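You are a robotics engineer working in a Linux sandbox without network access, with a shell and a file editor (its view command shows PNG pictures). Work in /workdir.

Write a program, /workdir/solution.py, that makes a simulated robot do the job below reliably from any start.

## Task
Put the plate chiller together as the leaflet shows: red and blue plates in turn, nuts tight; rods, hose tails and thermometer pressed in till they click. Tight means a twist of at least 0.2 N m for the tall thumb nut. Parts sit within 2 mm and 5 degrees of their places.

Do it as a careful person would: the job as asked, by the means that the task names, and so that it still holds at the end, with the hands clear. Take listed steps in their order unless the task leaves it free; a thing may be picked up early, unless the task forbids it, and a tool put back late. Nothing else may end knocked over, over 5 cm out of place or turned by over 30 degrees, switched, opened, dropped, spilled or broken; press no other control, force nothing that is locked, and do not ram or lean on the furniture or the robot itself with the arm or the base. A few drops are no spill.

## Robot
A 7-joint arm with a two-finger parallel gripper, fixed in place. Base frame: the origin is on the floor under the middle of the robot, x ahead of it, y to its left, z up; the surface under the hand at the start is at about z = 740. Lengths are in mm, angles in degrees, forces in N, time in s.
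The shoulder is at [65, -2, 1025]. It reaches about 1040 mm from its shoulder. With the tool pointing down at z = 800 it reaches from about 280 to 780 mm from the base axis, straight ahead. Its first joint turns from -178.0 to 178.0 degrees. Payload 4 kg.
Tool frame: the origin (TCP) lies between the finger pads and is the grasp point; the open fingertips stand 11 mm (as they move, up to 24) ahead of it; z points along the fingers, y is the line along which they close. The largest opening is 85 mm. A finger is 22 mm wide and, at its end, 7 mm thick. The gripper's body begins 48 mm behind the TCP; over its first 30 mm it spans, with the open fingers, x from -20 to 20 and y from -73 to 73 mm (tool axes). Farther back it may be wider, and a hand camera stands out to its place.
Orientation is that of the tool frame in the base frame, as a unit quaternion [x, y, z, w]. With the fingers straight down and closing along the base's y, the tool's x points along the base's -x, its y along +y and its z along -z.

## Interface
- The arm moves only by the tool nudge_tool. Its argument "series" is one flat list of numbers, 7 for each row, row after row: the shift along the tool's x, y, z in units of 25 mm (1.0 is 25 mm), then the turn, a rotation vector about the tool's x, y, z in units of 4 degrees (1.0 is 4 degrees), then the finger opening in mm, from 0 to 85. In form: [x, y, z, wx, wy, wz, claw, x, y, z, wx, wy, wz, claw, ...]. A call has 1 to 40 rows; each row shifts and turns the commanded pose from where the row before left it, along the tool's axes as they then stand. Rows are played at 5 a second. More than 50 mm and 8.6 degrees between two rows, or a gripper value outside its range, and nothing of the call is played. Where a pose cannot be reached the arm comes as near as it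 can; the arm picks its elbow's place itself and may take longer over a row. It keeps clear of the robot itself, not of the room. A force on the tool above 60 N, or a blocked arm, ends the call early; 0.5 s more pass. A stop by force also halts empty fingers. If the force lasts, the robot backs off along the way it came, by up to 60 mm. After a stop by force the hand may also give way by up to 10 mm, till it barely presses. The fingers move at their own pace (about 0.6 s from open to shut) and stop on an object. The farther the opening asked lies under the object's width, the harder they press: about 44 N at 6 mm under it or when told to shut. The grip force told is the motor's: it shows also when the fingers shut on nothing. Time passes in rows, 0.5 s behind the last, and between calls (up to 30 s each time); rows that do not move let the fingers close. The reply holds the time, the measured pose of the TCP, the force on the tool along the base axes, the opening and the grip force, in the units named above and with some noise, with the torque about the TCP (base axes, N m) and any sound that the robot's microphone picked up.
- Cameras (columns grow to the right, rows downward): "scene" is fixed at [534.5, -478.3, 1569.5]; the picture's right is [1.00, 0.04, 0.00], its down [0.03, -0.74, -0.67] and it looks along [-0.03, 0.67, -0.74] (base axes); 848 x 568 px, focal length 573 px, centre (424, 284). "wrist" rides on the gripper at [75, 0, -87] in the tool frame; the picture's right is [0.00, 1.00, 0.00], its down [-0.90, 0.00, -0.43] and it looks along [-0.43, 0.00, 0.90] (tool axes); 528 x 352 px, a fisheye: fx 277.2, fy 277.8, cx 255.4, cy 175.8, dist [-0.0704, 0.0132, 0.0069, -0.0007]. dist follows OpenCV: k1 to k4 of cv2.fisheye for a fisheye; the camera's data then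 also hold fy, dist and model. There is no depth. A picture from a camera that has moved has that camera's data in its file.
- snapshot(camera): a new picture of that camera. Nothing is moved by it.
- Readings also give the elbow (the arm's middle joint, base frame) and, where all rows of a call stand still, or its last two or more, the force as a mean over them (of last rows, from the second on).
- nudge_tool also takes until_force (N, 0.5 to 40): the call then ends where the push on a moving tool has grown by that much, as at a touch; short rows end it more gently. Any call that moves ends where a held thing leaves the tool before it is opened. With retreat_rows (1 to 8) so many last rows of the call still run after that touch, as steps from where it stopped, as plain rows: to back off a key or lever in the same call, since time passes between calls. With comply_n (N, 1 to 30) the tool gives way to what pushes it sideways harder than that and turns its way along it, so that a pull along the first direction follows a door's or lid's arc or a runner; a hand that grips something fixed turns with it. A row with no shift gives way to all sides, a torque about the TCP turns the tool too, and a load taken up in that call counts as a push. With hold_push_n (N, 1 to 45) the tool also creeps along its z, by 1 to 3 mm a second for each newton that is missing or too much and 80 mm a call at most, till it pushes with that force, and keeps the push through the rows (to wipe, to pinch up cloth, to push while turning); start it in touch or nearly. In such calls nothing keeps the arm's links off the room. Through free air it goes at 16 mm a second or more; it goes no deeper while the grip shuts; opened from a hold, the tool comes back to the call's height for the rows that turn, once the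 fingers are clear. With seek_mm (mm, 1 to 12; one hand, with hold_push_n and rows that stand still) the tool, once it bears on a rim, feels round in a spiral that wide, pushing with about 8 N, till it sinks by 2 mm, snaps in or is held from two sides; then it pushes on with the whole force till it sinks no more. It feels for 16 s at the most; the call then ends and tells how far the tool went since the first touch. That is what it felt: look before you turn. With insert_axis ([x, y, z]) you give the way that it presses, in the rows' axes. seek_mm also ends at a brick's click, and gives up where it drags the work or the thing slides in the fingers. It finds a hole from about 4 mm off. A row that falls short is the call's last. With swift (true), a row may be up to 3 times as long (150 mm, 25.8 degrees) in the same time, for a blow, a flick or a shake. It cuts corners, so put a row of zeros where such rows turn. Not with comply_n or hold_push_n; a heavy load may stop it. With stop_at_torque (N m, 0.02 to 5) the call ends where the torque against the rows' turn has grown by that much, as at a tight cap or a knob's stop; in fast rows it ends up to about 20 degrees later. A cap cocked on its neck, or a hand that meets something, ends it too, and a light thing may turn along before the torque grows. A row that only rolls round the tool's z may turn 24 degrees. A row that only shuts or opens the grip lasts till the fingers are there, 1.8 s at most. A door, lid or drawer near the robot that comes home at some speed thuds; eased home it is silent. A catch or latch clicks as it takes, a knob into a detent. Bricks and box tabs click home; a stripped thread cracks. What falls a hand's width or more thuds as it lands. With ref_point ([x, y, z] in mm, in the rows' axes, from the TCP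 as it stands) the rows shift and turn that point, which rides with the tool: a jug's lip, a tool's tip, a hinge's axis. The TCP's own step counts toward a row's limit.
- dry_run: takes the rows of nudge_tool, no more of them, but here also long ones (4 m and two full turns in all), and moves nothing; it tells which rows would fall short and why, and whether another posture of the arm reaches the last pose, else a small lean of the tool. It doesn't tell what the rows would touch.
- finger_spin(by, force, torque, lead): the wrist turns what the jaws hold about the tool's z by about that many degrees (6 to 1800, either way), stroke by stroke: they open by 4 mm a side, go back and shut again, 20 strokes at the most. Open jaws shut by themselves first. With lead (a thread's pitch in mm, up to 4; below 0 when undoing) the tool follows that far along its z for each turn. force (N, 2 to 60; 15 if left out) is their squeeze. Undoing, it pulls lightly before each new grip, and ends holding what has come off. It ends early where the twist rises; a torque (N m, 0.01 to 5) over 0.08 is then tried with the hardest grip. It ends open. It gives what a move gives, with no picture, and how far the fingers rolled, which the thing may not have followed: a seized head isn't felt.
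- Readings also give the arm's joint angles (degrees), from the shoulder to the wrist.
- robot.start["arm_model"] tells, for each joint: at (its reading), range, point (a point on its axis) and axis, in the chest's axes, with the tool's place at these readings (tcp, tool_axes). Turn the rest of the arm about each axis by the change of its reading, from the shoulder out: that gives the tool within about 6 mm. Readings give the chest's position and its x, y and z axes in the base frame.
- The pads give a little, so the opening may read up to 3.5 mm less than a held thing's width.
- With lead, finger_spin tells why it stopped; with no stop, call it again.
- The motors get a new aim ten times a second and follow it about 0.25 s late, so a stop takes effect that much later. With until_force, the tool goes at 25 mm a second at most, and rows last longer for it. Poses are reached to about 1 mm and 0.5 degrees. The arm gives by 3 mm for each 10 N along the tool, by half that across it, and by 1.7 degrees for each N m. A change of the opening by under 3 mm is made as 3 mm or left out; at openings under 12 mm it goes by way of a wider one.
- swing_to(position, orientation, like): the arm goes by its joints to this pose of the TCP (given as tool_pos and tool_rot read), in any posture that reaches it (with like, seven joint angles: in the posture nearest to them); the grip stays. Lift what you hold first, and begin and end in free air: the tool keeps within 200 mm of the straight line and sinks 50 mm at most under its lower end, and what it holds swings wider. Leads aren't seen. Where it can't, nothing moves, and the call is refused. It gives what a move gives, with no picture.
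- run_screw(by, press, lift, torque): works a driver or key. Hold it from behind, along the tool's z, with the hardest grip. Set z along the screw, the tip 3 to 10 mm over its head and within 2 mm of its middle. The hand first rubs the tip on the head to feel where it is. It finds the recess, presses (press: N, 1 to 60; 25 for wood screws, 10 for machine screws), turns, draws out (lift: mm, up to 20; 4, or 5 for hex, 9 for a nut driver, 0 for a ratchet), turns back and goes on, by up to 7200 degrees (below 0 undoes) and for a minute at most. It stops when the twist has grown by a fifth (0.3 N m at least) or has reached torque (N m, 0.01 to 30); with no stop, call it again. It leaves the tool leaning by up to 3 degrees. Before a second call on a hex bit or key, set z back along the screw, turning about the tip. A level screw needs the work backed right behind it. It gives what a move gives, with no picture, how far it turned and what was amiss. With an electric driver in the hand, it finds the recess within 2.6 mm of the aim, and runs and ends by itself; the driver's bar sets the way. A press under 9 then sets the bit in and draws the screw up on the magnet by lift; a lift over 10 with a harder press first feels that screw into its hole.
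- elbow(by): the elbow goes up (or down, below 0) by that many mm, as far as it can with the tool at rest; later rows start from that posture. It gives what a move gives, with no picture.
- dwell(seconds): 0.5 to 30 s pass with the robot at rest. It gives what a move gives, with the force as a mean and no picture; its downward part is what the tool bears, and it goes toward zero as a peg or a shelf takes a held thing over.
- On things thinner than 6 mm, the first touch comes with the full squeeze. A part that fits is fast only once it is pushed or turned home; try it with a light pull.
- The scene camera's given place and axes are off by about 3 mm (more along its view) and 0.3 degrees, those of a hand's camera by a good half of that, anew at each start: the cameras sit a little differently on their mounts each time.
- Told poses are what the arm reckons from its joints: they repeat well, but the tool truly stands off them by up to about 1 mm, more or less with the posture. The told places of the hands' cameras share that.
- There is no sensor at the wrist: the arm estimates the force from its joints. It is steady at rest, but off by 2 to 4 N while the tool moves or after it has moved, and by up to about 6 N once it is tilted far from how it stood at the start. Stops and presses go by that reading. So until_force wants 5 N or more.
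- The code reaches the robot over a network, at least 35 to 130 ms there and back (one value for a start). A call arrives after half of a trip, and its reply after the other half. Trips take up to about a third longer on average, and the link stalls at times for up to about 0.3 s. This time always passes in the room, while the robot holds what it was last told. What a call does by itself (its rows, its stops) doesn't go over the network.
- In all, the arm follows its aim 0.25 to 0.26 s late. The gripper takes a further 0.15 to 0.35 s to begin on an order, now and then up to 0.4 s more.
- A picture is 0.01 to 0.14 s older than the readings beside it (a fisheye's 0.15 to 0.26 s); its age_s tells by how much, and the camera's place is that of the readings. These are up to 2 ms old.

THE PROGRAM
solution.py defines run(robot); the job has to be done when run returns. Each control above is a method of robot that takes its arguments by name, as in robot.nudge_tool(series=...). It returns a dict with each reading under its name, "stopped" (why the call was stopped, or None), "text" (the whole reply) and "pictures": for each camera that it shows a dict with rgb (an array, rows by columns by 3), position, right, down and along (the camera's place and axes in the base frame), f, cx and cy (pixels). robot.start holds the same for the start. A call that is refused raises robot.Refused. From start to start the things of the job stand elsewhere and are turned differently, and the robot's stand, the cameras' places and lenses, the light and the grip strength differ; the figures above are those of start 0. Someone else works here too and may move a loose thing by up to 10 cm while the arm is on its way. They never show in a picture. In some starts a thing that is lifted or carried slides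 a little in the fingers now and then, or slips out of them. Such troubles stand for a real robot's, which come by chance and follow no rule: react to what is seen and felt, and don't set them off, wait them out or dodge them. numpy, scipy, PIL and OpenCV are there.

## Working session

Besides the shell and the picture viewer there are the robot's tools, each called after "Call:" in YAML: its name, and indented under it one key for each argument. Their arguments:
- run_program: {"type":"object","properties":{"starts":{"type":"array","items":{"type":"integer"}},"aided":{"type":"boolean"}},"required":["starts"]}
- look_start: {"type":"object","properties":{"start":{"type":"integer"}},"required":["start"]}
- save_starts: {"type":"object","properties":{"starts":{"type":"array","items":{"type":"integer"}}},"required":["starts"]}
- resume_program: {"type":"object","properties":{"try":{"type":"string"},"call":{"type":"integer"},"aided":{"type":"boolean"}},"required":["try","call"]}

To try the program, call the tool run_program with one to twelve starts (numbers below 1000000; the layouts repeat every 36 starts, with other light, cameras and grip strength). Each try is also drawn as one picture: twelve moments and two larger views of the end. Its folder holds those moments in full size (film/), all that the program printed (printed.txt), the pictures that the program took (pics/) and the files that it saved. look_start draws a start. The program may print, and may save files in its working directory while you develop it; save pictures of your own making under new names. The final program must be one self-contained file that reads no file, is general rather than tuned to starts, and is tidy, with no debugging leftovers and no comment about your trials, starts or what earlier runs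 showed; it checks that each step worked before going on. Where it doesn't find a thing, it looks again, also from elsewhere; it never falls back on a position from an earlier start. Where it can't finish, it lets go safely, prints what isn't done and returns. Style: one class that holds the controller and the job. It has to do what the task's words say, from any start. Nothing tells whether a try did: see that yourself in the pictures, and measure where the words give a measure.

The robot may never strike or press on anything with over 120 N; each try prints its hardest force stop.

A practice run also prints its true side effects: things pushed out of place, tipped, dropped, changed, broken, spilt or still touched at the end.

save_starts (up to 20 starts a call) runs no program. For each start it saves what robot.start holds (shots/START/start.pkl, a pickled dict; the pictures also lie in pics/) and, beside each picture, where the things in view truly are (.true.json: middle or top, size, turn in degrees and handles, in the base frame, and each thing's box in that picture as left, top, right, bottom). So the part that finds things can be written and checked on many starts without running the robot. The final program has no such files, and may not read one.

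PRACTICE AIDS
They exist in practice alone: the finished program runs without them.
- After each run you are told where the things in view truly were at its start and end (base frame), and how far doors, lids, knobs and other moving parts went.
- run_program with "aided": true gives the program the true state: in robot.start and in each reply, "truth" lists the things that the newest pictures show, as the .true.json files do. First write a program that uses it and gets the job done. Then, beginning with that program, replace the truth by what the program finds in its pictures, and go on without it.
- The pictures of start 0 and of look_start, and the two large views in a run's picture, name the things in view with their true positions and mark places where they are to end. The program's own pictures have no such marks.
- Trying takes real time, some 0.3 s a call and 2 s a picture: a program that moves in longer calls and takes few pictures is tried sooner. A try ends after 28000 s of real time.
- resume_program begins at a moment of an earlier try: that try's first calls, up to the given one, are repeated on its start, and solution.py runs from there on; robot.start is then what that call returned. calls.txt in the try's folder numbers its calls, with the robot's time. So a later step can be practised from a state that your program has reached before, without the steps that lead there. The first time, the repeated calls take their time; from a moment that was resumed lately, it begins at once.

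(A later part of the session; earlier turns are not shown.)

```bash
cd /workdir/dev; cat src/30_see.py
```

```text
    # ---- Seeing

    def develop(self, picture, pos, axes, opening):
        """A wrist picture with its shades and the pixels that the hand leaves free."""
        rgb = picture['rgb']
        tone = np.log(cv2.GaussianBlur(rgb.astype(np.float32), (0, 0), 1.0) + 8).reshape(-1, 3)
        colour = np.stack([tone[:, 0] - tone[:, 1], tone[:, 2] - tone[:, 1], tone[:, 1]], 1)
        green = (colour[:, 0] < -0.08) & (colour[:, 1] < 0) & (colour[:, 1] > -0.25) & (colour[:, 2] > 4)
        if green.mean() > 0.05 or self.table_colour is None:
            self.table_colour = np.median(colour[green], 0)
        view = SimpleNamespace(eye=np.array(picture['position']), fx=picture['f'], fy=picture['fy'], cx=picture['cx'],
                               cy=picture['cy'], dist=list(picture['dist']), shades=shades(rgb, self.table_colour),
                               lens=np.array([picture['right'], picture['down'], picture['along']]).T)
        rows, columns = np.indices(rgb.shape[:2])
        view.free = np.uint8(np.hypot(columns - view.cx, rows - view.cy) < 0.97 * view.fx)
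        self.paint(view, view.free, [points @ axes.T + pos for points in hand_pieces(round(opening))[:9]], 0)
        return view

    def paint(self, view, image, point_sets, value):
        for points in point_sets:
            hull = cv2.convexHull(np.int32(np.round(project(view, self.mount, points))))
            cv2.fillConvexPoly(image, hull, value)

    def free_pixels(self, view, covering):
        free = view.free.copy()
        for part in covering:
            self.paint(view, free, [points @ part.axes.T + part.pos for points in pieces(part.kind)], 0)
        return cv2.erode(free, np.ones((3, 3), np.uint8)).astype(np.float32)

    def merged(self, views, shade, points, covering=()):
        """A shade at a sheet of points, merged over the views."""
        total, weights = np.zeros(points.shape[:2], np.float32), np.full(points.shape[:2], 1e-9, np.float32)
        for view in views:
            pixels = np.float32(project(view, self.mount, points))
            ray = camera_pose(view, self.mount)[0] - points
            weight = cv2.remap(self.free_pixels(view, covering), pixels, None, cv2.INTER_LINEAR)
            weight *= (400 * ray[..., 2] / (ray ** 2).sum(-1)) ** 3
            total += weight * cv2.remap(view.shades[shade], pixels, None, cv2.INTER_LINEAR)
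            weights += weight
        return total / weights

    def overhead(self, views, shade, height, window, cell, covering=()):
        """A shade on a level plane within the window (x, y, x, y)."""
        return self.merged(views, shade, plane(window, height, cell), covering)

    def measure_lines(self, part, view, reach, covering):
        """Where the picture shows the part's lines: their points, directions across, places that way, clearness."""
        eye = camera_pose(view, self.mount)[0]
        lines = outline(part, eye)
        local = np.concatenate([line[0] for line in lines])
        index = np.concatenate([np.full(len(line[0]), i) for i, line in enumerate(lines)])
        points = local @ part.axes.T + part.pos
        pixels = project(view, self.mount, points)
        along = project(view, self.mount, points + np.concatenate([line[1] for line in lines]) @ part.axes.T) - pixels
        across = unit(along) @ [[0, 1], [-1, 0]]
        sight = points + unit(eye - points) * np.r_[1.5, 3:90:4][:, None, None]
        seen = (sample(self.free_pixels(view, covering), pixels) > 0.9) & (gap(sight, part).min(0) > -0.25)
        for other in self.parts:
            if other is not part and other is not self.held and level_distance(other.pos, part.pos) < 130:
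                seen &= gap(sight, other).min(0) > -1.0
        steps = np.arange(-reach - 0.5, reach + 0.6, 0.5)
        zoom = max(1.0, 190 / np.linalg.norm(eye - centre(part)))
        probes = pixels[:, None] + zoom * steps[:, None] * across[:, None]
        strength = np.zeros(probes.shape[:2])
        for shade, cord in {line[2:] for line in lines}:
            use = seen & np.isin(index, [i for i, line in enumerate(lines) if line[2:] == (shade, cord)])
            side = across[use, None] * (max(1.5, 2.5 * view.fx / np.linalg.norm(eye - part.pos)) if cord else 1.0)

            def rise(name):
                return sample(view.shades[name], probes[use] - side) - sample(view.shades[name], probes[use] + side)

            if cord:
                image = view.shades[shade]
                strength[use] = (2 * sample(image, probes[use]) - sample(image, probes[use] - side)
                                 - sample(image, probes[use] + side))
            elif shade == 'any':
                strength[use] = np.sqrt(rise('light') ** 2 + 4 * rise('u') ** 2 + 4 * rise('v') ** 2)
            else:
                strength[use] = rise(shade)
        inner = strength[:, 1:-1]
        peaks = (inner >= strength[:, :-2]) & (inner > strength[:, 2:])
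        best = np.argmax(peaks * np.sqrt(np.maximum(inner, 0)) * np.exp(-(steps[1:-1] / reach) ** 2), 1) + 1
        rows = np.arange(len(best))
        before, peak, after = (strength[rows, best + i] for i in (-1, 0, 1))
        offset = steps[best] + 0.25 * np.clip((after - before) / (2 * peak - before - after + 1e-9), -1, 1)
        clear = np.clip(peak / 0.15 - 0.2, 0, 1) * peaks[rows, best - 1]
        return local[seen], across[seen] / zoom, (offset + (pixels * across).sum(1) / zoom)[seen], clear[seen]

    def fit(self, part, views, doubt=(5, 5, 0, 0, 0, 5), reach=(5, 3, 2, 2), covering=(), riders=(), calibrate=False):
        """Shifts and turns the part and its riders, each way within its doubt, till their lines lie on the pictures'."""
        scale = np.r_[doubt, np.array([3, 3, 3, 0.3, 0.3, 0.3]) * calibrate]
        group = [(member, member.pos, member.axes) for member in (part, *riders)]
        hub, mount, loose = centre(part), self.mount, np.flatnonzero(scale)

        def shifted(points, change):
            return hub + change[:3] * scale[:3] + (points - hub) @ turn(change[3:6] * scale[3:6]).T

        def misses(change):
            lens = mount + change[6:] * scale[6:]
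            return np.concatenate([(project(view, lens, shifted(points, change)) * across).sum(1) - found
                                   for view, points, across, found, _ in lines])

        change, part.match = np.zeros(12), 0.0
        for pixels in reach:
            lines = [(view, local @ axes.T + pos, *rest) for view, (member, pos, axes) in product(views, group)
                     for local, *rest in [self.measure_lines(member, view, pixels, covering)]]
            clear = np.concatenate([line[4] for line in lines])
            if len(clear) < 12:
                return 0.0
            miss = misses(change)
            slopes = np.stack([(misses(change + 0.01 * np.eye(12)[i]) - miss) / 0.01 for i in loose], 1)
            step = np.zeros(len(loose))
            for _ in range(5):
                weight = 0.4 * clear / (1 + ((miss + slopes @ step) / (0.3 * pixels)) ** 2) ** 2
                step = -np.linalg.solve(slopes.T * weight @ slopes + np.eye(len(loose)),
                                        slopes.T * weight @ miss + change[loose])
            change[loose] += step
            self.mount = mount + change[6:] * scale[6:]
            for member, pos, axes in group:
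                member.pos, member.axes = shifted(pos, change), turn(change[3:6] * scale[3:6]) @ axes
        part.match = float(np.sum(clear * np.exp(-(misses(change) / 0.9) ** 2)) / (len(clear) + 6))
        return part.match

    def views_of(self, place, views, count=3):
        """The nearest views that show the place."""
        showing = [view for view in views if sample(view.free, project(view, self.mount, place[None]))[0]]
        return sorted(showing, key=lambda view: np.linalg.norm(camera_pose(view, self.mount)[0] - place))[:count]

    def candidates(self, kind, colour, views, window, covering, count, rest, support):
        """Places where the part's shade has its shape: score, place, heading."""
        tilt, anchor = rest
        cell = 3.0 if kind in ('base', 'block', 'cover') else 2.0

        def lying(yaw):
            return resting(kind, np.zeros(2), yawed(yaw) @ turn([0, tilt, 0]), support, colour, anchor)

        image = self.overhead(views, SHADES.get(kind, colour), point_of(lying(0), 0, 0, anchor)[2], window, cell, covering)
        best, best_yaw = np.zeros(image.shape, np.float32), np.zeros(image.shape)
        for yaw in range(0, 180, 4) if kind in BOXES else range(0, 360, 20) if tilt % 180 else [0]:
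            score = cv2.filter2D(image, -1, stencil(lying(yaw), cell), borderType=cv2.BORDER_CONSTANT)
            best_yaw[score > best] = yaw
            best = np.maximum(best, score)
        best *= self.on_table(window, cell)
        for _ in range(count):
            _, score, _, (column, row) = cv2.minMaxLoc(best)
            if score > LEAST_SCORE[kind]:
                yield score, window[:2] + cell * np.array([column, row]), best_yaw[row, column]
            cv2.circle(best, (column, row), int((60 if kind in BOXES else 20) / cell), 0, -1)

    def find(self, kind, colour, views, window, count=1, rests=None, support=TABLE, covering=None):
        """Up to so many parts of a kind in the window that are not known yet, best first."""
        covering = self.parts if covering is None else covering
        found = []
        for tilt, anchor in rests or RESTS[kind]:
            round_from_above = kind not in BOXES and not tilt % 180
            turns = 1 if round_from_above else {'block': 2, 'rod': 2, 'tail': 2, 'nut': 8, 'thermometer': 12}.get(kind, 1)
            shifts = {'block': (0, -12, 12), 'rod': (0, -8, 8)}.get(kind, (0,))
            for score, place, yaw in self.candidates(kind, colour, views, window, covering, count + 1, (tilt, anchor), support):
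                near = self.views_of(np.r_[place, support + 15], views)
                trials = [resting(kind, place + shift * yawed(yaw)[:2, 0], yawed(yaw + 360 * i / turns) @ turn([0, tilt, 0]),
                                  support, colour, anchor) for i, shift in product(range(turns), shifts)]
                for part in trials if near else []:
                    if kind == 'thermometer':
                        self.fit(part, near, (5, 5, 0, 0, 0, 15), (8, 5, 3), covering)
                    self.fit(part, near, (4, 4, 0, 0, 0, 0 if round_from_above else 10), covering=covering)
                part = max(trials, key=lambda trial: trial.match)
                part.score = score
                if part.match > LEAST_MATCH[kind] and not self.is_known(part):
                    found.append(part)
        return spaced(found, lambda part: -part.score * part.match)[:count]

    def is_known(self, part):
        return any(other.kind == part.kind and other.colour == part.colour
                   and np.linalg.norm(centre(other) - centre(part)) < 6 for other in self.parts)

    def unexplained(self, view, part):
        """The view with the part's tint only: blind off the table and where a known thing shows that tint too."""
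        tint, layers = TINTS.get(part.kind, part.colour), []
        for other in self.parts:
            for index, points in enumerate(pieces(other.kind)):
                ground = BLIND if other.kind in ALIKE[tint] or other.colour == tint and other.kind != 'rack' else PLAIN
                if other.kind in SIMILAR[tint] and index < len(BOXES[other.kind]):
                    ground = SIMILAR_GROUND
                layers.append((points @ other.axes.T + other.pos, ground))
        border = np.linspace(self.table_outline, np.roll(self.table_outline, -1, 0), 30, axis=1).reshape(-1, 2)
        pixels = project(view, self.mount, border @ np.eye(2, 3) + TABLE * UP)
        grounds = cv2.erode(cv2.fillPoly(np.zeros_like(view.free), [np.int32(pixels)], PLAIN), np.ones((7, 7)))
        for points, ground in sorted(layers, key=lambda layer: layer[0][:, 2].max()):
            self.paint(view, grounds, [points], ground)
        similar = cv2.dilate(np.uint8(grounds * view.free == SIMILAR_GROUND), np.ones((5, 5))) > 0
        shade, light = view.shades[tint].copy(), view.shades['light'][similar]
        if similar.any():
            light = light / np.median(light)
            finer = {'grey': (light - 1.2) / 0.4, 'wood': view.shades['brass'][similar] * (light > 0.5)}
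            shade[similar] *= np.clip(finer.get(tint, 1), 0, 1)
        return SimpleNamespace(**{**vars(view), 'shades': {'tint': shade, 'all': np.ones_like(shade)},
                                  'free': cv2.erode(view.free * (grounds != BLIND), np.ones((3, 3)))})

    def stands_out(self, part, views):
        """How much more of the unexplained tint there is on the part than beside it."""
        def share(points):
            tint, seen = (self.merged(views, shade, (points @ part.axes.T + centre(part))[None]).mean() for shade in ('tint', 'all'))
            return tint / (0.8 * seen + 0.2)

        inside, beside, _ = probes(part.kind, part.colour)
        return share(inside) - 0.7 * share(beside)

    def blots(self, part, views, window):
        """The places in the window that show most of the unexplained tint."""
        size = np.abs(probes(part.kind, part.colour)[0]).max()
        image = np.max([gaussian_filter(self.overhead(views, 'tint', TABLE + height, window, 4.0), size / 10)
                        for height in (10, 40, 70)], 0) * self.on_table(window, 4.0)
        least = max(0.4 * image.max(), 0.01)
        for _ in range(3):
            _, score, _, spot = cv2.minMaxLoc(image)
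            if score > least:
                yield window[:2] + 4.0 * np.array(spot)
            cv2.circle(image, spot, int(size / 3), 0, -1)

    def hunt(self, part, views, place):
        """Poses near the place, at any height and slant, in which the part covers the tint and is clear of the rest."""
        inside, beside, body = probes(part.kind, part.colour)
        size, cell, random = np.abs(body).max(), 3.0, np.random.default_rng(part.searches)
        grid = np.stack([plane(around(place, 1.4 * size + 20), z, cell) for z in np.arange(TABLE - 6, TABLE + 135, cell)], 2)
        tint = np.stack([self.merged(views, 'tint', grid[:, :, level]) for level in range(grid.shape[2])], 2)
        solid = grid[..., 2] < TABLE - 1
        for other in self.parts:
            if level_distance(other.pos, place) < 2 * size + 200:
                solid |= np.logical_or.accumulate(gap(grid, other)[..., ::-1] < -1.5, 2)[..., ::-1]

        def mean_at(volume, points):
            index = np.int32(np.round((hubs[..., None, :] + points @ np.swapaxes(axes, -1, -2) - grid[0, 0, 0]) / cell))
            x, y, z = np.moveaxis(np.clip(index, 0, np.array(volume.shape)[[1, 0, 2]] - 1), -1, 0)
            return volume[y, x, z].mean(-1)

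        count = 6000
        angles = np.c_[random.uniform(0, 360, count), random.choice([tilt for tilt, _ in RESTS[part.kind]], count),
                       random.uniform(0, 360, count) * random.integers(0, 2, count)]
        axes = Rotation.from_euler('ZYX', angles, degrees=True).as_matrix()[:, None]
        hubs = np.c_[random.normal(place, size / 5 + 3, (count, 2)), TABLE + random.uniform(0, 100, count)][:, None]
        for share, keep in ((0.25, 100), (0.2, 60), (0.15, 40), (0.1, 24), (0.07, 16), (0.05, 10), (0.03, 8), (0.02, 8)):
            soft = gaussian_filter(tint, 0.4 * share * size / cell)
            scores = mean_at(soft, inside) - 0.7 * mean_at(soft, beside) - 2 * soft.max() * mean_at(solid, body)
            best = np.argsort(-scores.max(1))[:keep]
            hubs, axes = (poses[best, scores[best].argmax(1), None] for poses in (hubs, axes))
            steps = random.normal(0, 1, (keep, 40, 6)) * np.linspace(0, 0.6 * share, 40)[:, None]
            hubs = hubs + steps[..., :3] * (size + 20)
            axes = Rotation.from_rotvec(1.5 * steps[..., 3:].reshape(-1, 3)).as_matrix().reshape(keep, 40, 3, 3) @ axes
        flips = [np.eye(3)] + [turn([180, 0, 0])] * (part.kind != 'cover')
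        trials = [thing(part.kind, hub - pose @ flip @ middle(part.kind), pose @ flip, part.colour)
                  for hub, pose in zip(hubs[:, 0], axes[:, 0]) for flip in flips]
        if part.kind in ('nut', 'thermometer'):
            trials += [self.settled(resting(part.kind, hubs[0, 0], yawed(yaw) @ turn([0, tilt, 0]), TABLE))
                       for tilt in (0, 42, 80, 180) for yaw in (range(0, 360, 30) if tilt % 180 else [0])]
        return trials

    def settled(self, part):
        """The part, raised from the table to where it would come to rest on the things there."""
        points = surface(part) + np.arange(0, 110, 1.5)[:, None, None] * UP
        blocked = np.any([(gap(points, other) < -1).mean(1) > 0.04 for other in self.parts if other.kind != 'leaflet'], 0)
        part.pos = part.pos + 1.5 * np.flatnonzero(np.r_[True, blocked])[-1] * UP
        return part

    def contact(self, part):
        """How far the part would float, and how far be inside other things; an upright one may stand in a hole or round a pin."""
        points = surface(part)
        near = [other for other in self.parts if level_distance(other.pos, part.pos) < 300]
        gaps = np.min([points[:, 2] - TABLE] + [gap(points, other) for other in near], 0)
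        floating = min([gaps.min()] + [gap(surface(other), part).min() for other in near])
        return floating, -np.percentile(gaps, 30 if part.axes[2, 2] > 0.97 else 0)

    def on_table(self, window, cell):
        mask = np.zeros(plane(window, 0, cell).shape[:2], np.uint8)
        cv2.fillConvexPoly(mask, np.int32((self.table_outline - window[:2]) / cell), 1)
        return cv2.dilate(mask, np.ones((7, 7), np.uint8))

    def find_table(self, views):
        window = around(self.shoulder, 1000)
        green = np.uint8(self.overhead(views, 'table', TABLE, window, 5.0) > 0.6)
        green = cv2.morphologyEx(cv2.morphologyEx(green, cv2.MORPH_OPEN, np.ones((3, 3))), cv2.MORPH_CLOSE, np.ones((9, 9)))
        border = max(cv2.findContours(green, cv2.RETR_EXTERNAL, cv2.CHAIN_APPROX_NONE)[0], key=cv2.contourArea)
        self.table_outline = cv2.convexHull(border)[:, 0] * 5.0 + window[:2]

    def table_window(self):
        return np.r_[self.table_outline.min(0) - 30, self.table_outline.max(0) + 30]

    def find_leaflet(self, views):
        """The leaflet, by its lower edge: a long pale strip with the table before it and at both ends."""
        window, cell = self.table_window(), 4.0
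        pale = self.overhead(views, 'grey', TABLE + 8, window, cell)
        green = self.overhead(views, 'table', TABLE + 8, window, cell)
        grid = np.stack(np.meshgrid(*[np.arange(-62, 63) * cell] * 2), -1)
        best = (0, None)
        for yaw in range(0, 360, 2):
            x, y = np.moveaxis(grid @ yawed(yaw)[:2, :2], -1, 0)
            strip = (abs(x) < 210) & (y > 2) & (y < 26)
            front = (abs(x) < 210) & (y < -2) & (y > -18)
            ends = (abs(x) > 216) & (abs(x) < 240) & (abs(y) < 20)
            score = (cv2.filter2D(pale, -1, np.float32(strip / strip.sum()))
                     * cv2.filter2D(green, -1, np.float32(front / front.sum() + 0.5 * ends / ends.sum())))
            _, top, _, spot = cv2.minMaxLoc(score)
            if top > best[0]:
                best = top, thing('leaflet', np.r_[window[:2] + cell * np.array(spot), TABLE], yawed(yaw) @ turn([-28.7, 0, 0]))
        leaflet = best[1]
        leaflet.score = best[0]
        self.fit(leaflet, self.views_of(leaflet.pos, views), (8, 8, 0, 0, 0, 3), (8, 5, 3, 2))
        return leaflet
```

```bash
cd /workdir/dev; cat src/40_look.py
```

```text
    # ---- Looking about

    def look(self):
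        self.read(self.robot.dwell(seconds=0.5))
        return self.develop(self.robot.snapshot(camera='wrist')['pictures']['wrist'], self.pos, self.axes, self.opening)

    def look_at(self, place, twist=0, distance=220.0, aside=0.0):
        """A picture of the place from above, with the camera's side turned about that far from outwards."""
        azimuth = heading(place - self.shoulder)
        leaflets = [part for part in self.parts if part.kind == 'leaflet']
        for farther, turned, lean in sorted(product((0, 60, 120), range(-135, 136, 45), (0, 15, 30, 45)),
                                            key=lambda way: way[0] + abs(way[1] - twist) + 2 * way[2]):
            axes = facing(azimuth + turned, lean)
            eye = place - axes @ ((distance + farther) * np.array([-0.24, 0, 0.97]) + [0, aside, 0])
            pos = self.within_reach(eye - axes @ CAMERA_AT, axes)
            if (np.linalg.norm(pos + axes @ CAMERA_AT - eye) < 50 and self.posture(pos, axes) is not None
                    and self.room(pos, axes, 85, self.load()) > 20 and pos[2] > TABLE + 90
                    and all(gap(np.linspace(place, eye, 80), leaflet).min() > 5 for leaflet in leaflets)):
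                self.travel(pos, axes, None if self.held else 85)
                return self.look()
        raise RuntimeError('there is no free view of the place')

    def sector(self):
        """The directions from the arm's column between which the scene camera shows the green table."""
        view = self.robot.start['pictures']['scene']
        angles, radii = np.meshgrid(np.arange(-170, 171.0), np.arange(250, 800, 10.0))
        points = self.shoulder * [1, 1, 0] + np.stack([radii * np.cos(np.radians(angles)), radii * np.sin(np.radians(angles)),
                                                       np.full_like(radii, TABLE)], -1)
        x, y, z = np.moveaxis((points - view['position']) @ np.array([view['right'], view['down'], view['along']]).T, -1, 0)
        pixels = np.stack([x, y], -1) * view['f'] / np.maximum(z, 1e-3)[..., None] + [view['cx'], view['cy']]
        red, green, blue = (sample(cv2.blur(view['rgb'][..., i].astype(np.float32), (3, 3)), pixels) for i in range(3))
        table = cv2.erode(np.uint8((green > 1.12 * red) & (green > 1.03 * blue) & (green > 30)), np.ones((3, 3))) > 0
        return np.percentile(angles[table], [1, 99]) if table.sum() > 500 else np.array([-80.0, 80.0])

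    def overview(self, shift=0.0):
        """Pictures of the whole table from high up, in an outer and an inner arc."""
        low, high = self.table_sector
        views = []
        for out, height, lean, angles in ((630, 1180, 28, np.linspace(high - 18, low + 18, 4)),
                                          (400, 1150, 18, np.linspace(low + 28, high - 28, 3))):
            for angle in angles + shift:
                axes = facing(angle, lean)
                pos = self.shoulder * [1, 1, 0] + yawed(angle) @ [out, 0, height] - axes @ CAMERA_AT
                if self.table_outline is None and not views:
                    self.swing(pos, axes)
                self.travel(pos, axes, None if self.held else 85)
                views.append(self.look())
        return views

    def survey(self):
        """Finds the leaflet and the kit, and how the wrist camera sits on its mount."""
        self.table_sector = self.sector()
        self.base = self.block = self.cover = None
        views = self.overview()
        self.find_table(views)
        leaflet = self.find_leaflet(views)
        self.parts = [leaflet, thing('foot', leaflet.pos, yawed(heading(leaflet.axes[:, 0])))]
        for shift in (12, -12, None):
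            if self.cover is None and not self.take_stock(views, KIT[:1]):
                views += self.calibrate()
            missing = self.take_stock(views)
            if not missing or shift is None:
                break
            views += self.overview(shift)
        if missing:
            print('Not seen so far:', ', '.join(missing))
        if self.base is None or self.cover is None:
            raise RuntimeError('the base or the pressure plate is not to be seen')

    def take_stock(self, views, kit=KIT):
        """Adds the parts of the kit that are not known yet; tells which are still missing."""
        missing = []
        for kind, colour, count in kit:
            def lacking():
                return count - sum(part.kind == kind and part.colour == colour for part in self.parts)

            self.parts += self.in_block(kind, views)[:lacking()]
            for rests in (RESTS.get(kind)[:1], RESTS[kind]):
                if lacking():
                    self.parts += self.find(kind, colour, views, self.table_window(), lacking(), rests,
                                            RACK_TOP if kind == 'plate' else TABLE)
            if lacking():
                missing.append(name_of(kind, colour))
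            elif kind in ('base', 'block', 'cover'):
                setattr(self, kind, next(part for part in self.parts if part.kind == kind))
        self.parts = [part for part in self.parts if part.kind != 'rack']
        for colour in SOCKETS:
            plates = [part for part in self.parts if part.kind == 'plate' and part.colour == colour]
            if plates:
                ends = max(product(plates, plates), key=lambda pair: level_distance(pair[0].pos, pair[1].pos))
                self.parts.append(resting('rack', (ends[0].pos + ends[1].pos) / 2, plates[0].axes, TABLE, colour))
        return missing

    def in_block(self, kind, views):
        """The rods or the thermometer that stand in holes of the block and are not known yet, best first."""
        found = [thing(kind, point_of(self.block, *hole), self.block.axes) for hole in BLOCK_HOLES.get(kind, []) if self.block]
        for part in found:
            near = self.views_of(centre(part), views)
            if near:
                self.fit(part, near, (1.5, 1.5, 0, 0, 0, 0) if kind == 'rod' else (4, 4, 1, 2, 2, 0))
        return sorted((part for part in found if part.match > LEAST_MATCH[kind] and not self.is_known(part)),
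                      key=lambda part: -part.match)

    def calibrate(self):
        """Looks at the pressure plate from three sides; what the views disagree on is the camera's offset."""
        for _ in range(3):
            views = [self.look_at(self.cover.pos, twist, distance) for twist, distance in ((-90, 215), (0, 280), (90, 215))]
            mount = self.mount
            if self.fit(self.cover, views, reach=(8, 6, 4, 3, 2, 2), calibrate=True) > 0.5:
                return views
            self.mount = mount
            self.search(self.cover)
        raise RuntimeError('the views of the pressure plate do not agree')

    def confirm(self, part, view, riders=()):
        """Sharpens the place of the part and its riders from a new picture, if it is still about where it was."""
        before, best = copy(part), copy(part)
        small = part.kind not in BOXES
        doubt = (3, 3, 0, 0, 0, 0 if small and abs(part.axes[2, 2]) > 0.99 else 1 if riders else 4)
        starts = [(0 * UP, (5, 3, 2, 2)), (0 * UP, (10, 7, 4, 3, 2, 2))]
        starts += [(3.5 * yawed(angle)[:, 0], (5, 3, 2, 2)) for angle in range(0, 360, 90) if small]
        best.match = least = LEAST_MATCH[part.kind] * (0.85 if part.kind == 'thermometer' else 1)
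        for shift, reach in starts:
            if best.match < (0.55 if small else 0.45):
                self.carry_along(part, thing(part.kind, before.pos + shift, before.axes), riders)
                match = self.fit(part, [view], doubt, reach, [self.held] if self.held else [], riders)
                if match > best.match and np.linalg.norm(part.pos - before.pos) < (9 if small else 7):
                    best = copy(part)
        self.carry_along(part, best, riders)
        part.match = best.match
        return best.match > least

    def search(self, part):
        """Finds a part that was moved or dropped: round its last place, else on the whole table."""
        place, aside = np.r_[centre(part)[:2], TABLE + 15], (0, 1, -1)[part.searches % 3]
        self.parts = [other for other in self.parts if other is not part]
        try:
            views = self.views_round(place, (45 * aside - 70, 45 * aside + 70), 290)
            leads = self.find_anywhere(part, views, around(place, 230))
            if leads and leads[0].score > 0.35 and not part.searches and level_distance(centre(leads[0]), place) < 60:
                finds = leads[:1]
            else:
                finds = self.follow_up(part, [lead for lead in leads if lead.score > 0.12], aside)
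            if not any(map(is_certain, finds)):
                views += self.overview(8 * aside)
                leads = [lead for lead in self.find_anywhere(part, views, self.table_window())
                         if all(level_distance(centre(lead), centre(find)) > 40 for find in finds)]
                finds += self.follow_up(part, leads, aside)
            if not finds:
                raise RuntimeError(f'a {name_of(part.kind, part.colour)} is not to be seen')
            found = max(finds, key=lambda find: find.score)
            part.stays = part.searches > 0 and found.match > 0.4 and np.linalg.norm(found.pos - part.pos) < 5
            lift = 0 if found.axes[2, 2] > 0.97 else np.clip(self.contact(found)[1], 0, 3)
            part.pos, part.axes, part.match, part.seen = found.pos + lift * UP, found.axes, found.match, True
        finally:
            part.searches += 1
            self.parts.append(part)

    def follow_up(self, part, leads, aside):
        """Looks at the best leads from close by, till one is certain; gives what is found at them."""
        finds, large = [], part.kind in BOXES
        for lead in leads[:2]:
            if not any(map(is_certain, finds)):
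                views = self.views_round(centre(lead), (-100, 45 * aside, 100), 250 if large else 205 - 20 * aside)
                close = self.find_anywhere(part, views, around(centre(lead), 130 if large else 70), [lead])
                finds += [find for find in close[:1] if find.score > 0.1]
        return finds

    def views_round(self, place, twists, distance):
        """Pictures of a place from several sides, as far as the camera gets there."""
        views = []
        for twist in twists:
            try:
                views.append(self.look_at(place, twist, distance))
            except RuntimeError:
                self.back_off()
        return views

    def find_anywhere(self, part, views, window, leads=()):
        """Finds of a lost part on the table or a rack, in a hole, or anyhow on other things; the best first."""
        kind, colour = part.kind, part.colour
        for holder in [other for other in self.parts if other.kind in ('block', 'rack')]:
            self.refind(holder, views)
        odd = [self.unexplained(view, part) for view in views]
        found = self.find(kind, colour, views, window, 2) + self.in_block(kind, views)
        found += self.find(kind, colour, views, window, 2, support=RACK_TOP, covering=[]) if kind == 'plate' else []
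        trials = [copy(trial) for trial in [*found, *leads]]
        if self.seat is not None and self.seat.kind == kind:
            trials += [thing(kind, self.seat.pos + rise * UP, self.seat.axes, colour) for rise in (0, 6)]
        for place in self.blots(part, odd, window):
            near = self.views_of(np.r_[place, TABLE + 40], odd, 4)
            trials += self.hunt(part, near, place) if near else []
        for trial in found:
            trial.match *= 1.2
        found = self.ranked(found + self.fitting(trials, views), odd)
        for stage in range(3 if leads else 1):
            if found and kind not in BOXES and found[0].match < 0.55:
                found = self.ranked(found + self.fitting(self.tumbled(found[0], stage + 3 * part.searches), views), odd)
        return found

    def fitting(self, trials, views):
        """Those of the poses, at any height and slant, whose lines can be brought onto the pictures'."""
        for trial in trials:
            near, trial.match = self.views_of(centre(trial), views, 4), 0.0
            if near and self.fit(trial, near, (6, 6, 8, 10, 10, 10), (8, 5, 3) if trial.kind in BOXES else (5, 3)):
                self.fit(trial, near, (2, 2, 3, 4, 4, 4), (3, 2, 2))
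        return [trial for trial in trials if trial.match > 0.8 * LEAST_MATCH[trial.kind]]

    def ranked(self, finds, views):
        """The best find at each place, by its lines, its tint and how it rests; the best first."""
        for find in finds:
            find.score = find.match * self.stands_out(find, views) / max(1, max(self.contact(find)) / 3)
        return spaced([find for find in finds if find.score > 0.05 and not self.is_known(find)], lambda find: -find.score)

    def tumbled(self, part, seed):
        """The part turned at random about its middle, to tilts like those at which it can lie."""
        random, trials = np.random.default_rng(seed), []
        for yaw in np.arange(0, 360, 9) + random.uniform(0, 9):
            axes = yawed(yaw) @ turn([0, random.choice([tilt for tilt, _ in RESTS[part.kind] if tilt % 180])
                                      + random.normal(0, 8), 0])
            trials.append(thing(part.kind, random.normal(centre(part), 3) - axes @ middle(part.kind), axes, part.colour))
        return trials

    def refind(self, holder, views):
        """Sharpens where the block or a rack lies, and looks round for a block that is not there any more."""
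        near, parts, now = self.views_of(centre(holder), views), self.parts, copy(holder)
        riders = [part for part in parts if holder is self.block and part.kind in BLOCK_HOLES and part.axes[2, 2] > 0.97
                  and gap(part.pos + UP, holder) < 0]
        self.parts = [part for part in parts if not any(part is other for other in [holder] + riders)]
        if near and self.fit(now, near, (6, 6, 0, 0, 0, 3), (8, 5, 3, 2)) < 0.6 and holder is self.block:
            leaflets = [part for part in parts if part.kind == 'leaflet']
            for block in self.find('block', None, views, around(holder.pos, 230), covering=leaflets):
                now = block if block.match > max(0.55, now.match + 0.1) else now
        self.parts = parts
        if near and now.match > 0.4:
            self.carry_along(holder, now, riders)

    def carry_along(self, holder, now, riders):
        """Moves the holder to its new pose, and what rides on it likewise."""
        rotation, origin = turn(turn_vector(now.axes @ holder.axes.T)), holder.pos
        for part in [holder] + [rider for rider in riders if rider is not holder]:
            part.pos, part.axes = now.pos + rotation @ (part.pos - origin), rotation @ part.axes

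    def sight_chiller(self, view):
        """Sharpens where the chiller stands; if it is not there any more, finds it again and tells so."""
        riders = [part for part in self.parts if part.fixed]
        showing = [part for part in riders if part.kind in ('cover', 'nut')]
        before, back = copy(self.base), (self.aim, self.aim_axes, self.claw)
        if self.confirm(self.base, view, showing):
            now = copy(self.base)
            self.carry_along(self.base, before, showing)
            self.carry_along(self.base, now, riders)
            return True
        views = [self.look_at(before.pos, 0, 330, aside) for aside in (-120, 120)]
        self.carry_along(self.base, self.find_chiller(views, riders), riders)
        if level_distance(self.base.pos, before.pos) > 3 or angle_between(self.base.axes[:, 0], before.axes[:, 0]) > 2:
            return False
        self.travel(*back)
        return True

    def find_chiller(self, views, riders):
        """Where the base stands, with all that is on it already."""
        before, found = copy(self.base), []
        covering = [part for part in self.parts if part.kind == 'leaflet']
        for score, place, yaw in self.candidates('base', None, views, around(before.pos, 280), covering, 3,
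                                                 RESTS['base'][0], TABLE):
            trial = thing('base', np.r_[place, TABLE], before.axes @ yawed(wrap(yaw - heading(before.axes[:, 0]), 180)))
            self.carry_along(self.base, trial, riders)
            if self.fit(self.base, views) > LEAST_MATCH['base']:
                found.append((score * self.base.match, copy(self.base)))
            self.carry_along(self.base, trial, [])
            self.carry_along(self.base, before, riders)
        if not found:
            raise RuntimeError('the base is not to be seen')
        return max(found, key=lambda find: find[0])[1]

    def sight_cover(self):
        """Measures from two sides how the pressure plate lies on the stack."""
        views = [self.look_at(self.cover.pos, twist, 200) for twist in (-90, 90)]
        if self.sight_chiller(views[0]):
            self.fit(self.base, views, (2, 2, 0, 0, 0, 1), riders=[self.cover])
            self.fit(self.base, views, (1, 1, 0, 0, 0, 1))
            self.fit(self.cover, views, (1.5, 1.5, 2, 0, 0, 1))

    def sight_hold(self, view):
        """Measures how the part sits in the fingers, where it may have slid down and then swung round their tips."""
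        def fitted(slide, swung):
            rotation = turn(swung * self.axes[:, 1])
            trial = thing(part.kind, tips + rotation @ (taken - slide * UP - tips), rotation @ axes, part.colour)
            self.fit(trial, [view], (1, 1, 2, 4, 4, 0) if swung else HOLD_DOUBT[part.kind])
            trial.score = trial.match - 0.002 * slide - 0.15 * bool(swung)
            return trial

        part, tips = self.held, self.pos + (fingertip(self.opening) - 4) * self.axes[:, 2]
        taken, axes = self.pos + self.axes @ self.first_hold[0], self.axes @ self.first_hold[1]
        best = max((fitted(slide, 0) for slide in range(0, 22, 3)), key=lambda trial: trial.score)
        if part.kind not in BOXES and (best.score < 0.25 or np.linalg.norm(best.pos - taken) > 9):
            best = max([best] + [fitted(*way) for way in product(range(9, 22, 3), (-28, -14, 14, 28))],
                       key=lambda trial: trial.score)
        part.match = best.match
        if best.score > 0.2:
            part.pos, part.axes = best.pos, best.axes
            self.hold(part)
```

```bash
cd /workdir/dev; cat src/50_grip.py
```

```text
    # ---- Gripping

    def rated(self, part, pos, axes, width, cost, give=4.0):
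        """The grip at that pose with the opening to come with, or None where there is no room or reach for it."""
        joints = self.posture(pos, axes) if axes[2, 2] < -0.49 else None
        if (joints is None or self.posture(self.within_reach(pos - 55 * axes[:, 2], axes), axes) is None
                or gap(hand_points(pos, axes, width + 1), part).min() < -1.5):
            return None
        ignore = [part] + [other for other in self.parts if other.kind == 'rack' and part.kind == 'plate']
        need, ways = 1.5 + part.misses, []
        for spare in (3.5,) if width == END_GRIPS['plate'][0] else (16, 10, 7):
            room = self.room(pos, axes, width + spare, ignore=ignore)
            if room > need:
                room = min([room, self.room(pos, axes, width, ignore=ignore)]
                           + [self.room(pos - back * axes[:, 2], axes, width + spare, ignore=ignore) for back in (20, 45, 70)])
            if room > need:
                ways.append((min(room, spare / 2) + spare / 10, room, spare))
            if room > 5:
                break
        if not ways:
            return None
        _, room, spare = max(ways)
        cost += 0.6 * max(0, 10 - room) + 0.5 * (16 - spare)
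        cost += abs(joints[6]) / 50 + abs(joints[4]) / 40 + max(0, 30 - joints[5]) / 8
        cost += sum(8 for failed in self.failed_grips
                    if np.linalg.norm(failed.pos - pos) < 10 and np.linalg.norm(turn_vector(failed.axes.T @ axes)) < 13)
        return SimpleNamespace(pos=pos, axes=axes, width=width, opening=width + spare, give=give, cost=cost)

    def end_grips(self, part):
        """Grips from the part's upper end, with which it can be put in its place; the best first."""
        width, deepest, shallowest, most = END_GRIPS[part.kind]
        slanted = [(slant, 0) for slant in (-8, 8, -16, 16) if abs(slant) <= most]
        shifted = [(0, shift) for shift in (-8, 8, -16, 16) if part.kind == 'plate']
        grips = []
        for ways in ([(0, 0)], slanted + shifted) if part.axes[2, 2] > 0.3 else ():
            for turned, (slant, shift) in product(range(0, 360, 180 if part.kind == 'plate' else 15), ways):
                axes = part.axes @ facing(turned, slant)
                for tips in np.arange(deepest, shallowest + 0.1, 2):
                    pos = point_of(part, shift, 0, tips + 8) - axes[:, 2] * (fingertip(width) - 8)
                    cost = tips - deepest + abs(slant + shift) / 4 + (part.kind == 'cover') * abs(wrap(turned, 180)) / 5
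                    grip = self.rated(part, pos, axes, width, cost)
                    if grip is not None:
                        grips.append(grip)
                        break
            if grips:
                break
        return sorted(grips, key=lambda grip: grip.cost)

    def side_grips(self, part, least_slant=0):
        """Grips across a round part that close level, with the fingers upright or leaning; the best first."""
        level = abs(part.axes[2, 2]) > 0.98
        yaws = range(0, 360, 30) if level else heading(part.axes[:, 2]) + np.array([0, 180])
        leans = (-50, -45, -30, 0, 30, 45, 55, 60) if level else range(-50, 61, 5)
        grips, lowest = [], surface(part)[:, 2].min()
        for (rank, (width, along)), yaw, lean in product(enumerate(SIDE_GRIPS[part.kind][:2]), yaws, leans):
            place, axes = point_of(part, 0, 0, along), facing(yaw, lean)
            if abs(slant_in(axes, part)) < least_slant:
                continue
            sin, cos = np.sin(np.radians(abs(lean))), np.cos(np.radians(lean))
            deepest = min(place[2] - lowest - 1.8, width / 2 + 3, 17)
            for depth in np.geomspace(deepest, min(0.7 * deepest, 2.5), 3):
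                across = max(0, 11 - depth / (sin + cos)) * min(1, abs(lean) / 30)
                pos = place - axes @ [-np.sign(lean) * across, 0, fingertip(width) - (depth - (11 - across) * sin) / cos]
                grip = self.rated(part, pos, axes, width, abs(lean) / 10 + 2 * (deepest - depth) + 5 * rank)
                if grip is not None:
                    grips.append(grip)
                    break
        return sorted(grips, key=lambda grip: grip.cost)

    def cramped_grips(self, part):
        """Steep grips on a part that lies close to other things, the best first; also along a tail, by its collar's crown."""
        grips, lowest = [], surface(part)[:, 2].min()
        for flip, lean, x in product((0, 180), (0, -12, 12), (0, -4, 4, -8, 8)):
            for (width, along), y in product(SIDE_GRIPS[part.kind], (0, -2, 2)):
                place, axes = point_of(part, 0, 0, along), facing(heading(part.axes[:, 2]) + flip, lean)
                depth = min(place[2] - lowest - 1.8, width / 2 + 3, 17) - (11 + x * np.sign(lean)) * abs(lean) / 57
                cost = abs(x) / 3 + abs(y) + abs(lean) / 5 + abs(along - 21) / 10
                pos = place - axes @ [x, y, fingertip(width) - depth]
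                grips.append(self.rated(part, pos, axes, width, cost))
            if part.kind == 'tail':
                axes = part.axes @ turn([90, 0, 0])
                axes = turn(axes[:, 1] * (lean + np.degrees(np.arctan2(-axes[2, 0], -axes[2, 2])))) @ axes @ yawed(flip)
                pos = point_of(part, 0, 0, 20) - axes @ [0.75 * x, 0, fingertip(16) + 5.5]
                grips.append(self.rated(part, pos, axes, 16, 3 + abs(x) / 4 + abs(lean) / 5))
        return sorted(filter(None, grips), key=lambda grip: grip.cost)

    def rough_grips(self, part):
        """Steep grips that close on a small part from any side, and may turn it; the best first."""
        grips, points = [], surface(part)
        for yaw, lean, shift, depth in product(range(0, 360, 15), (0, -15, 15), (0, -8, 8), (4, -8)):
            axes = facing(yaw, lean)
            tips = centre(part) + axes @ [shift, 0, depth]
            x, y, z = ((points - tips) @ axes).T
            between = y[(abs(x) < 11) & (z < -2)]
            if len(between) > 6 and np.ptp(between) < 55:
                width, pos = np.ptp(between), tips + axes[:, 1] * (between.min() + between.max()) / 2
                cost = abs(lean) / 5 + abs(shift) / 3 + width / 5 - depth
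                grips.append(self.rated(part, pos - fingertip(width) * axes[:, 2], axes, width, cost, width - 1))
        return sorted(filter(None, grips), key=lambda grip: grip.cost)

    def face_grips(self, plate):
        """Grips on the faces of a plate that stands on edge, the best first."""
        down, grips = -plate.axes[:, 1] * np.sign(plate.axes[2, 1]), []
        for side, shift, depth in product((1, -1), (0, -12, 12), (16, 10)):
            axes = np.stack([side * np.cross(plate.axes[:, 2], down), side * plate.axes[:, 2], down], 1)
            pos = point_of(plate, shift, 0, 2) + down * (depth - 28 - fingertip(4))
            grips.append(self.rated(plate, pos, axes, 4, abs(shift) / 4 + 16 - depth))
        return sorted(filter(None, grips), key=lambda grip: grip.cost)

    def working_grips(self, part):
        """Grips with which the part can be put in its place, the best first; a lying rod is taken aslant."""
        grips = self.end_grips(part)
        if part.kind == 'rod' and not grips:
            return self.side_grips(part, 128)
        return grips

    def take(self, part, grip):
        """Comes up to the part, looks once more from close by, grips it and lifts it."""
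        way = grip.axes[:, 2]
        local = (surface(part) - grip.pos) @ grip.axes
        back = fingertip(grip.width) - local[abs(local[:, 0]) < 25, 2].min() + 12
        on_part = (grip.pos - part.pos) @ part.axes, part.axes.T @ grip.axes
        by_edges = grip.width == END_GRIPS['plate'][0]
        wide = 66 if by_edges else grip.opening
        self.failed_grips.append(grip)
        self.travel(*self.eased(grip.pos - way * (back + 22), grip.axes), wide)
        short = self.feel(self.within_reach(grip.pos - way * back, grip.axes), axes=grip.axes)
        edge_on = part.kind == 'plate' and not by_edges
        if short > 3 or not (edge_on or self.confirm(part, self.look()) or part.stays):
            part.seen = False
            raise RuntimeError(f'the {name_of(part.kind, part.colour)} is not where it was')
        pos, axes = point_of(part, *on_part[0]), part.axes @ on_part[1]
        self.move(pos - way * (back - 4), axes)
        if by_edges:
            self.feel(pos + max(0, 751.5 - pos[2] + fingertip(grip.width)) * UP)
            self.jaws(grip.opening)
        under = hand_points(pos, axes, grip.width)[:, 2].min() - surface(part)[:, 2].min()
        flat = part.kind in ('plate', 'rod') and 0 < under < 3
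        short = self.feel(pos - 5 * UP, 5.0, 3.0) - 5 if flat else self.feel(pos)
        past_middle = fingertip(grip.width) - (centre(part) - pos) @ way
        if short > (3 if flat else 9 if by_edges else np.clip(past_middle - 3, 3, 6)):
            part.seen, part.misses = False, part.misses + 1
            raise RuntimeError(f'the fingers met something beside the {name_of(part.kind, part.colour)}')
        self.jaws(0)
        if not -grip.give < self.opening - grip.width < 2.5:
            part.seen, part.misses = False, part.misses + 1
            self.jaws(grip.opening)
            raise RuntimeError(f'the fingers missed the {name_of(part.kind, part.colour)}')
        self.centre_in_jaws(part, pos)
        part.misses, part.searches, part.stays = 0, 0, False
        self.failed_grips.clear()
        self.move(*self.eased(self.aim + 20 * UP, self.aim_axes), step=10)

    def centre_in_jaws(self, part, hub):
        """The closing jaws bring that point of the part to their middle, and the part square to their pads."""
        across = self.axes[:, 1]
        axis = part.axes[:, 2 if part.kind != 'plate' or abs(part.axes[:, 2] @ across) > 0.7 else 1]
        if abs(axis @ across) > 0.7:
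            square = np.cross(axis, across) * np.sign(axis @ across)
        else:
            square, hub = np.cross(across, axis) * (axis @ across), part.pos + axis * ((hub - part.pos) @ axis)
        rotation = turn(np.degrees(square))
        part.pos = hub + rotation @ (part.pos - hub) - across * ((hub - self.pos) @ across)
        part.axes = rotation @ part.axes
        self.hold(part)
        self.first_hold = self.held_at, self.held_axes

    def free_spots(self, part):
        """Bare places on the table where the arm works well, the nearest to the part first."""
        spots = self.shoulder * [1, 1, 0] + np.array(list(product(range(-700, 701, 25), range(-700, 701, 25), [TABLE + 6])))
        out = np.hypot(*(spots - self.shoulder)[:, :2].T)
        spots = spots[(out > 300) & (out < 660)]
        border = np.float32(self.table_outline)
        spots = spots[[cv2.pointPolygonTest(border, (float(x), float(y)), True) > 70 for x, y, _ in spots]]
        for other in self.parts:
            if other is not part:
                spots = spots[gap(spots, other) > (70 if other.kind == 'leaflet' else 38)]
            if other.kind == 'leaflet':
                spots = spots[(spots - other.pos) @ other.axes[:, 1] < 0]
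        return sorted(spots, key=lambda spot: level_distance(spot, part.pos))[:120]

    def turning_ways(self, part):
        """Grips, each with a tilt of the tool at which to set the part down again; the best first."""
        def kept(grips):
            return [(grip.cost + 20, grip, np.degrees(np.arcsin(grip.axes[2, 0]))) for grip in grips[:3]]

        if part.kind == 'plate':
            return [(grip, [42 * np.sign(part.axes[:, 2] @ grip.axes[:, 1]), 0, 0]) for grip in self.face_grips(part)]
        grips, ways = self.side_grips(part), kept(self.cramped_grips(part)) if part.axes[2, 2] > -0.98 else []
        for rank, tilt in enumerate(SET_DOWN_TILTS[part.kind]):
            tilting = [(grip.cost + abs(lean) / 10 + 18 * rank, grip, lean)
                       for grip, side in product(grips, (1, -1) if tilt else (1,))
                       for lean in [wrap(side * (180 - tilt) - slant_in(grip.axes, part))] if -50.5 < lean < 60.5]
            for width in {grip.width for grip in grips}:
                ways += sorted((way for way in tilting if way[1].width == width), key=lambda way: way[0])[:5]
        ways = sorted(ways or kept(self.rough_grips(part)), key=lambda way: way[0])
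        return [(grip, [0, lean, 0]) for _, grip, lean in ways]

    def set_down_poses(self, part, grip, tilt, spots):
        """The tool's poses, with room and reach, from which the part is let go on the table; each with the part's pose."""
        at, held_axes = (part.pos - grip.pos) @ grip.axes, grip.axes.T @ part.axes
        load = (surface(part) - grip.pos) @ grip.axes
        for spot, turned in product(spots, (0, 30, -30, 60, -60, 90, -90, 135, -135, 180)):
            axes = facing(heading(grip.axes[:, 0]) + turned) @ turn(tilt)
            trial = resting(part.kind, spot, axes @ held_axes, TABLE, part.colour)
            pos = trial.pos - axes @ at
            fall = max(0, TABLE + 1.3 - hand_points(pos, axes, grip.width)[:, 2].min())
            if fall > (0.5 if trial.axes[2, 2] > 0.9 else 7):
                return
            pos = pos + fall * UP
            joints = self.posture(pos, axes)
            if joints is not None and joints[3] < 128 and all(
                    self.room(pos + shift, axes, grip.width + 16, load) > (25 if part.kind == 'plate' else 10)
                    for shift in (0, 25 * UP, -40 * axes[:, 2])):
                yield pos, axes, at_rest(trial)

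    def plan_turn(self, part):
        """A grip, and a pose to set the part down from, after which it is easier to take by its upper end; or None."""
        ways, spots, plans = self.turning_ways(part), self.free_spots(part), []
        others, self.parts = self.parts, [other for other in self.parts if other is not part]
        try:
            for grip, tilt in ways:
                for pos, axes, trial in islice(self.set_down_poses(part, grip, tilt, spots), 20):
                    plans.append((grip, pos, axes))
                    if part.kind == 'plate' or self.end_grips(trial):
                        return plans[-1]
                    if part.kind != 'thermometer' and trial.axes[2, 2] > -0.5 and self.side_grips(trial, 128):
                        return plans[-1]
        finally:
            self.parts = others
        return plans[0] if plans else None

    def turn_round(self, part, grip, pos, axes):
        """Sets a part down elsewhere or stands it up, to grip it anew."""
        self.take(part, grip)
        self.travel(self.within_reach(pos + 24 * UP, axes), axes, floor=TABLE + 20)
        self.set_down(pos)

    def set_down(self, pos):
        part, width = self.held, self.opening
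        self.feel(pos - 3 * UP, 5.0, 3.0)
        self.move(self.pos + 0.3 * UP)
        self.jaws(width + 16)
        self.move(self.within_reach(self.aim - 40 * self.aim_axes[:, 2], self.aim_axes), step=15)
        lies = at_rest(part)
        part.seen = angle_between(lies.axes[:, 2], part.axes[:, 2]) < 4
        part.pos, part.axes = lies.pos, lies.axes

    def draw_in(self, plates):
        """Slides plates that are out of reach along their rack, while the other plates still weigh the rack down."""
        def lacking(plate):
            return next((length for length in range(0, 300, 6)
                         if level_distance(plate.pos + length * inwards(plate), self.shoulder) < 718), 0)

        def inwards(plate):
            return plate.axes[:, 1] * np.sign(plate.axes[:, 1] @ (self.shoulder - plate.pos))

        far = [plate for plate in plates if level_distance(plate.pos, self.shoulder) > 722]
        for plate in sorted(far, key=lacking):
            way = inwards(plate)
            ahead = [(other.pos - plate.pos) @ way - RACK_PITCH for other in plates
                     if (other.pos - plate.pos) @ way > 20 and abs((other.pos - plate.pos) @ plate.axes[:, 0]) < 170]
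            length = min([max(map(lacking, far))] + ahead)
            if length > min(lacking(plate), 30) - 1:
                self.slide(plate, way, length)

    def slide(self, plate, way, length):
        """Pulls a plate along by its far edge, with fingers that lean outwards and rise a little."""
        if not self.confirm(plate, self.look_at(plate.pos)):
            plate.seen = False
            raise RuntimeError('the gasket plate is not where it was')
        ignore = [plate] + [part for part in self.parts if part.kind == 'rack' or part.kind == 'plate']
        for lean, side in product((15, 22, 29, 36, 42), (1, -1)):
            axes = facing(heading(-side * way), side * lean)
            touch = plate.pos - way * (28 + 5 * np.tan(np.radians(lean))) - 2.5 * UP - axes @ [-11 * side, 0, fingertip(60)]
            stops = [touch - 6 * way + 30 * UP, touch - 6 * way, touch + length * way + 2 * UP]
            if all(self.posture(pos, axes) is not None and self.room(pos, axes, 60, ignore=ignore) > 5 for pos in stops):
                self.travel(stops[0], axes, 60)
                if self.feel(stops[1]) < 3:
                    plate.pos = plate.pos + way * max(0, length - self.feel(stops[2], 10.0, 5.0))
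                self.move(self.aim - 4 * way + 8 * UP)
                self.move(self.aim + 30 * UP)
                return

    def loose(self, kind, colour):
        """The parts of that kind that are still to be fitted, looked for again where their place is in doubt."""
        parts = [part for part in self.parts if part.kind == kind and colour in (None, part.colour) and not part.fixed]
        for part in parts:
            if not part.seen:
                self.search(part)
        return parts

    def fetch(self, kind, colour):
        """Ends with such a part in the hand, held so that it can be put in its place; what lies on the chiller first."""
        def order(part):
            out = level_distance(part.pos, self.shoulder)
            return gap(surface(part) * [1, 1, 0] + (TABLE + 5) * UP, self.base).min() > 0, part is not turned, \
                -out if kind == 'plate' else out

        turned = None
        for _ in range(6):
            loose = sorted(self.loose(kind, colour), key=order)
            if not loose:
                self.find_missing(kind, colour)
                continue
            if kind == 'plate':
                self.draw_in(loose)
            for group in (loose[:1], loose) if not order(loose[0])[0] else (loose,):
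                for part in group:
                    for grip in self.working_grips(part):
                        return self.take(part, grip)
                turned, plan = next(((part, plan) for part in group if kind != 'cover'
                                     for plan in [self.plan_turn(part)] if plan), (None, None))
                if plan:
                    self.turn_round(turned, *plan)
                    break
            else:
                loose[0].seen, loose[0].misses = False, 0
                raise RuntimeError(f'there is no way to grip the {name_of(kind, loose[0].colour)}')
        raise RuntimeError(f'no {name_of(kind, colour)} could be taken')

    def find_missing(self, kind, colour):
        """Looks over the whole table, and on top of things, for a part that has not been seen yet."""
        for _, tint, count in (entry for entry in KIT if entry[0] == kind and colour in (None, entry[1])):
            if sum(part.kind == kind and part.colour == tint for part in self.parts) < count:
                part = resting(kind, (self.block or self.base).pos, np.eye(3), TABLE - 60, tint)
                part.seen = False
                return self.search(part)
```

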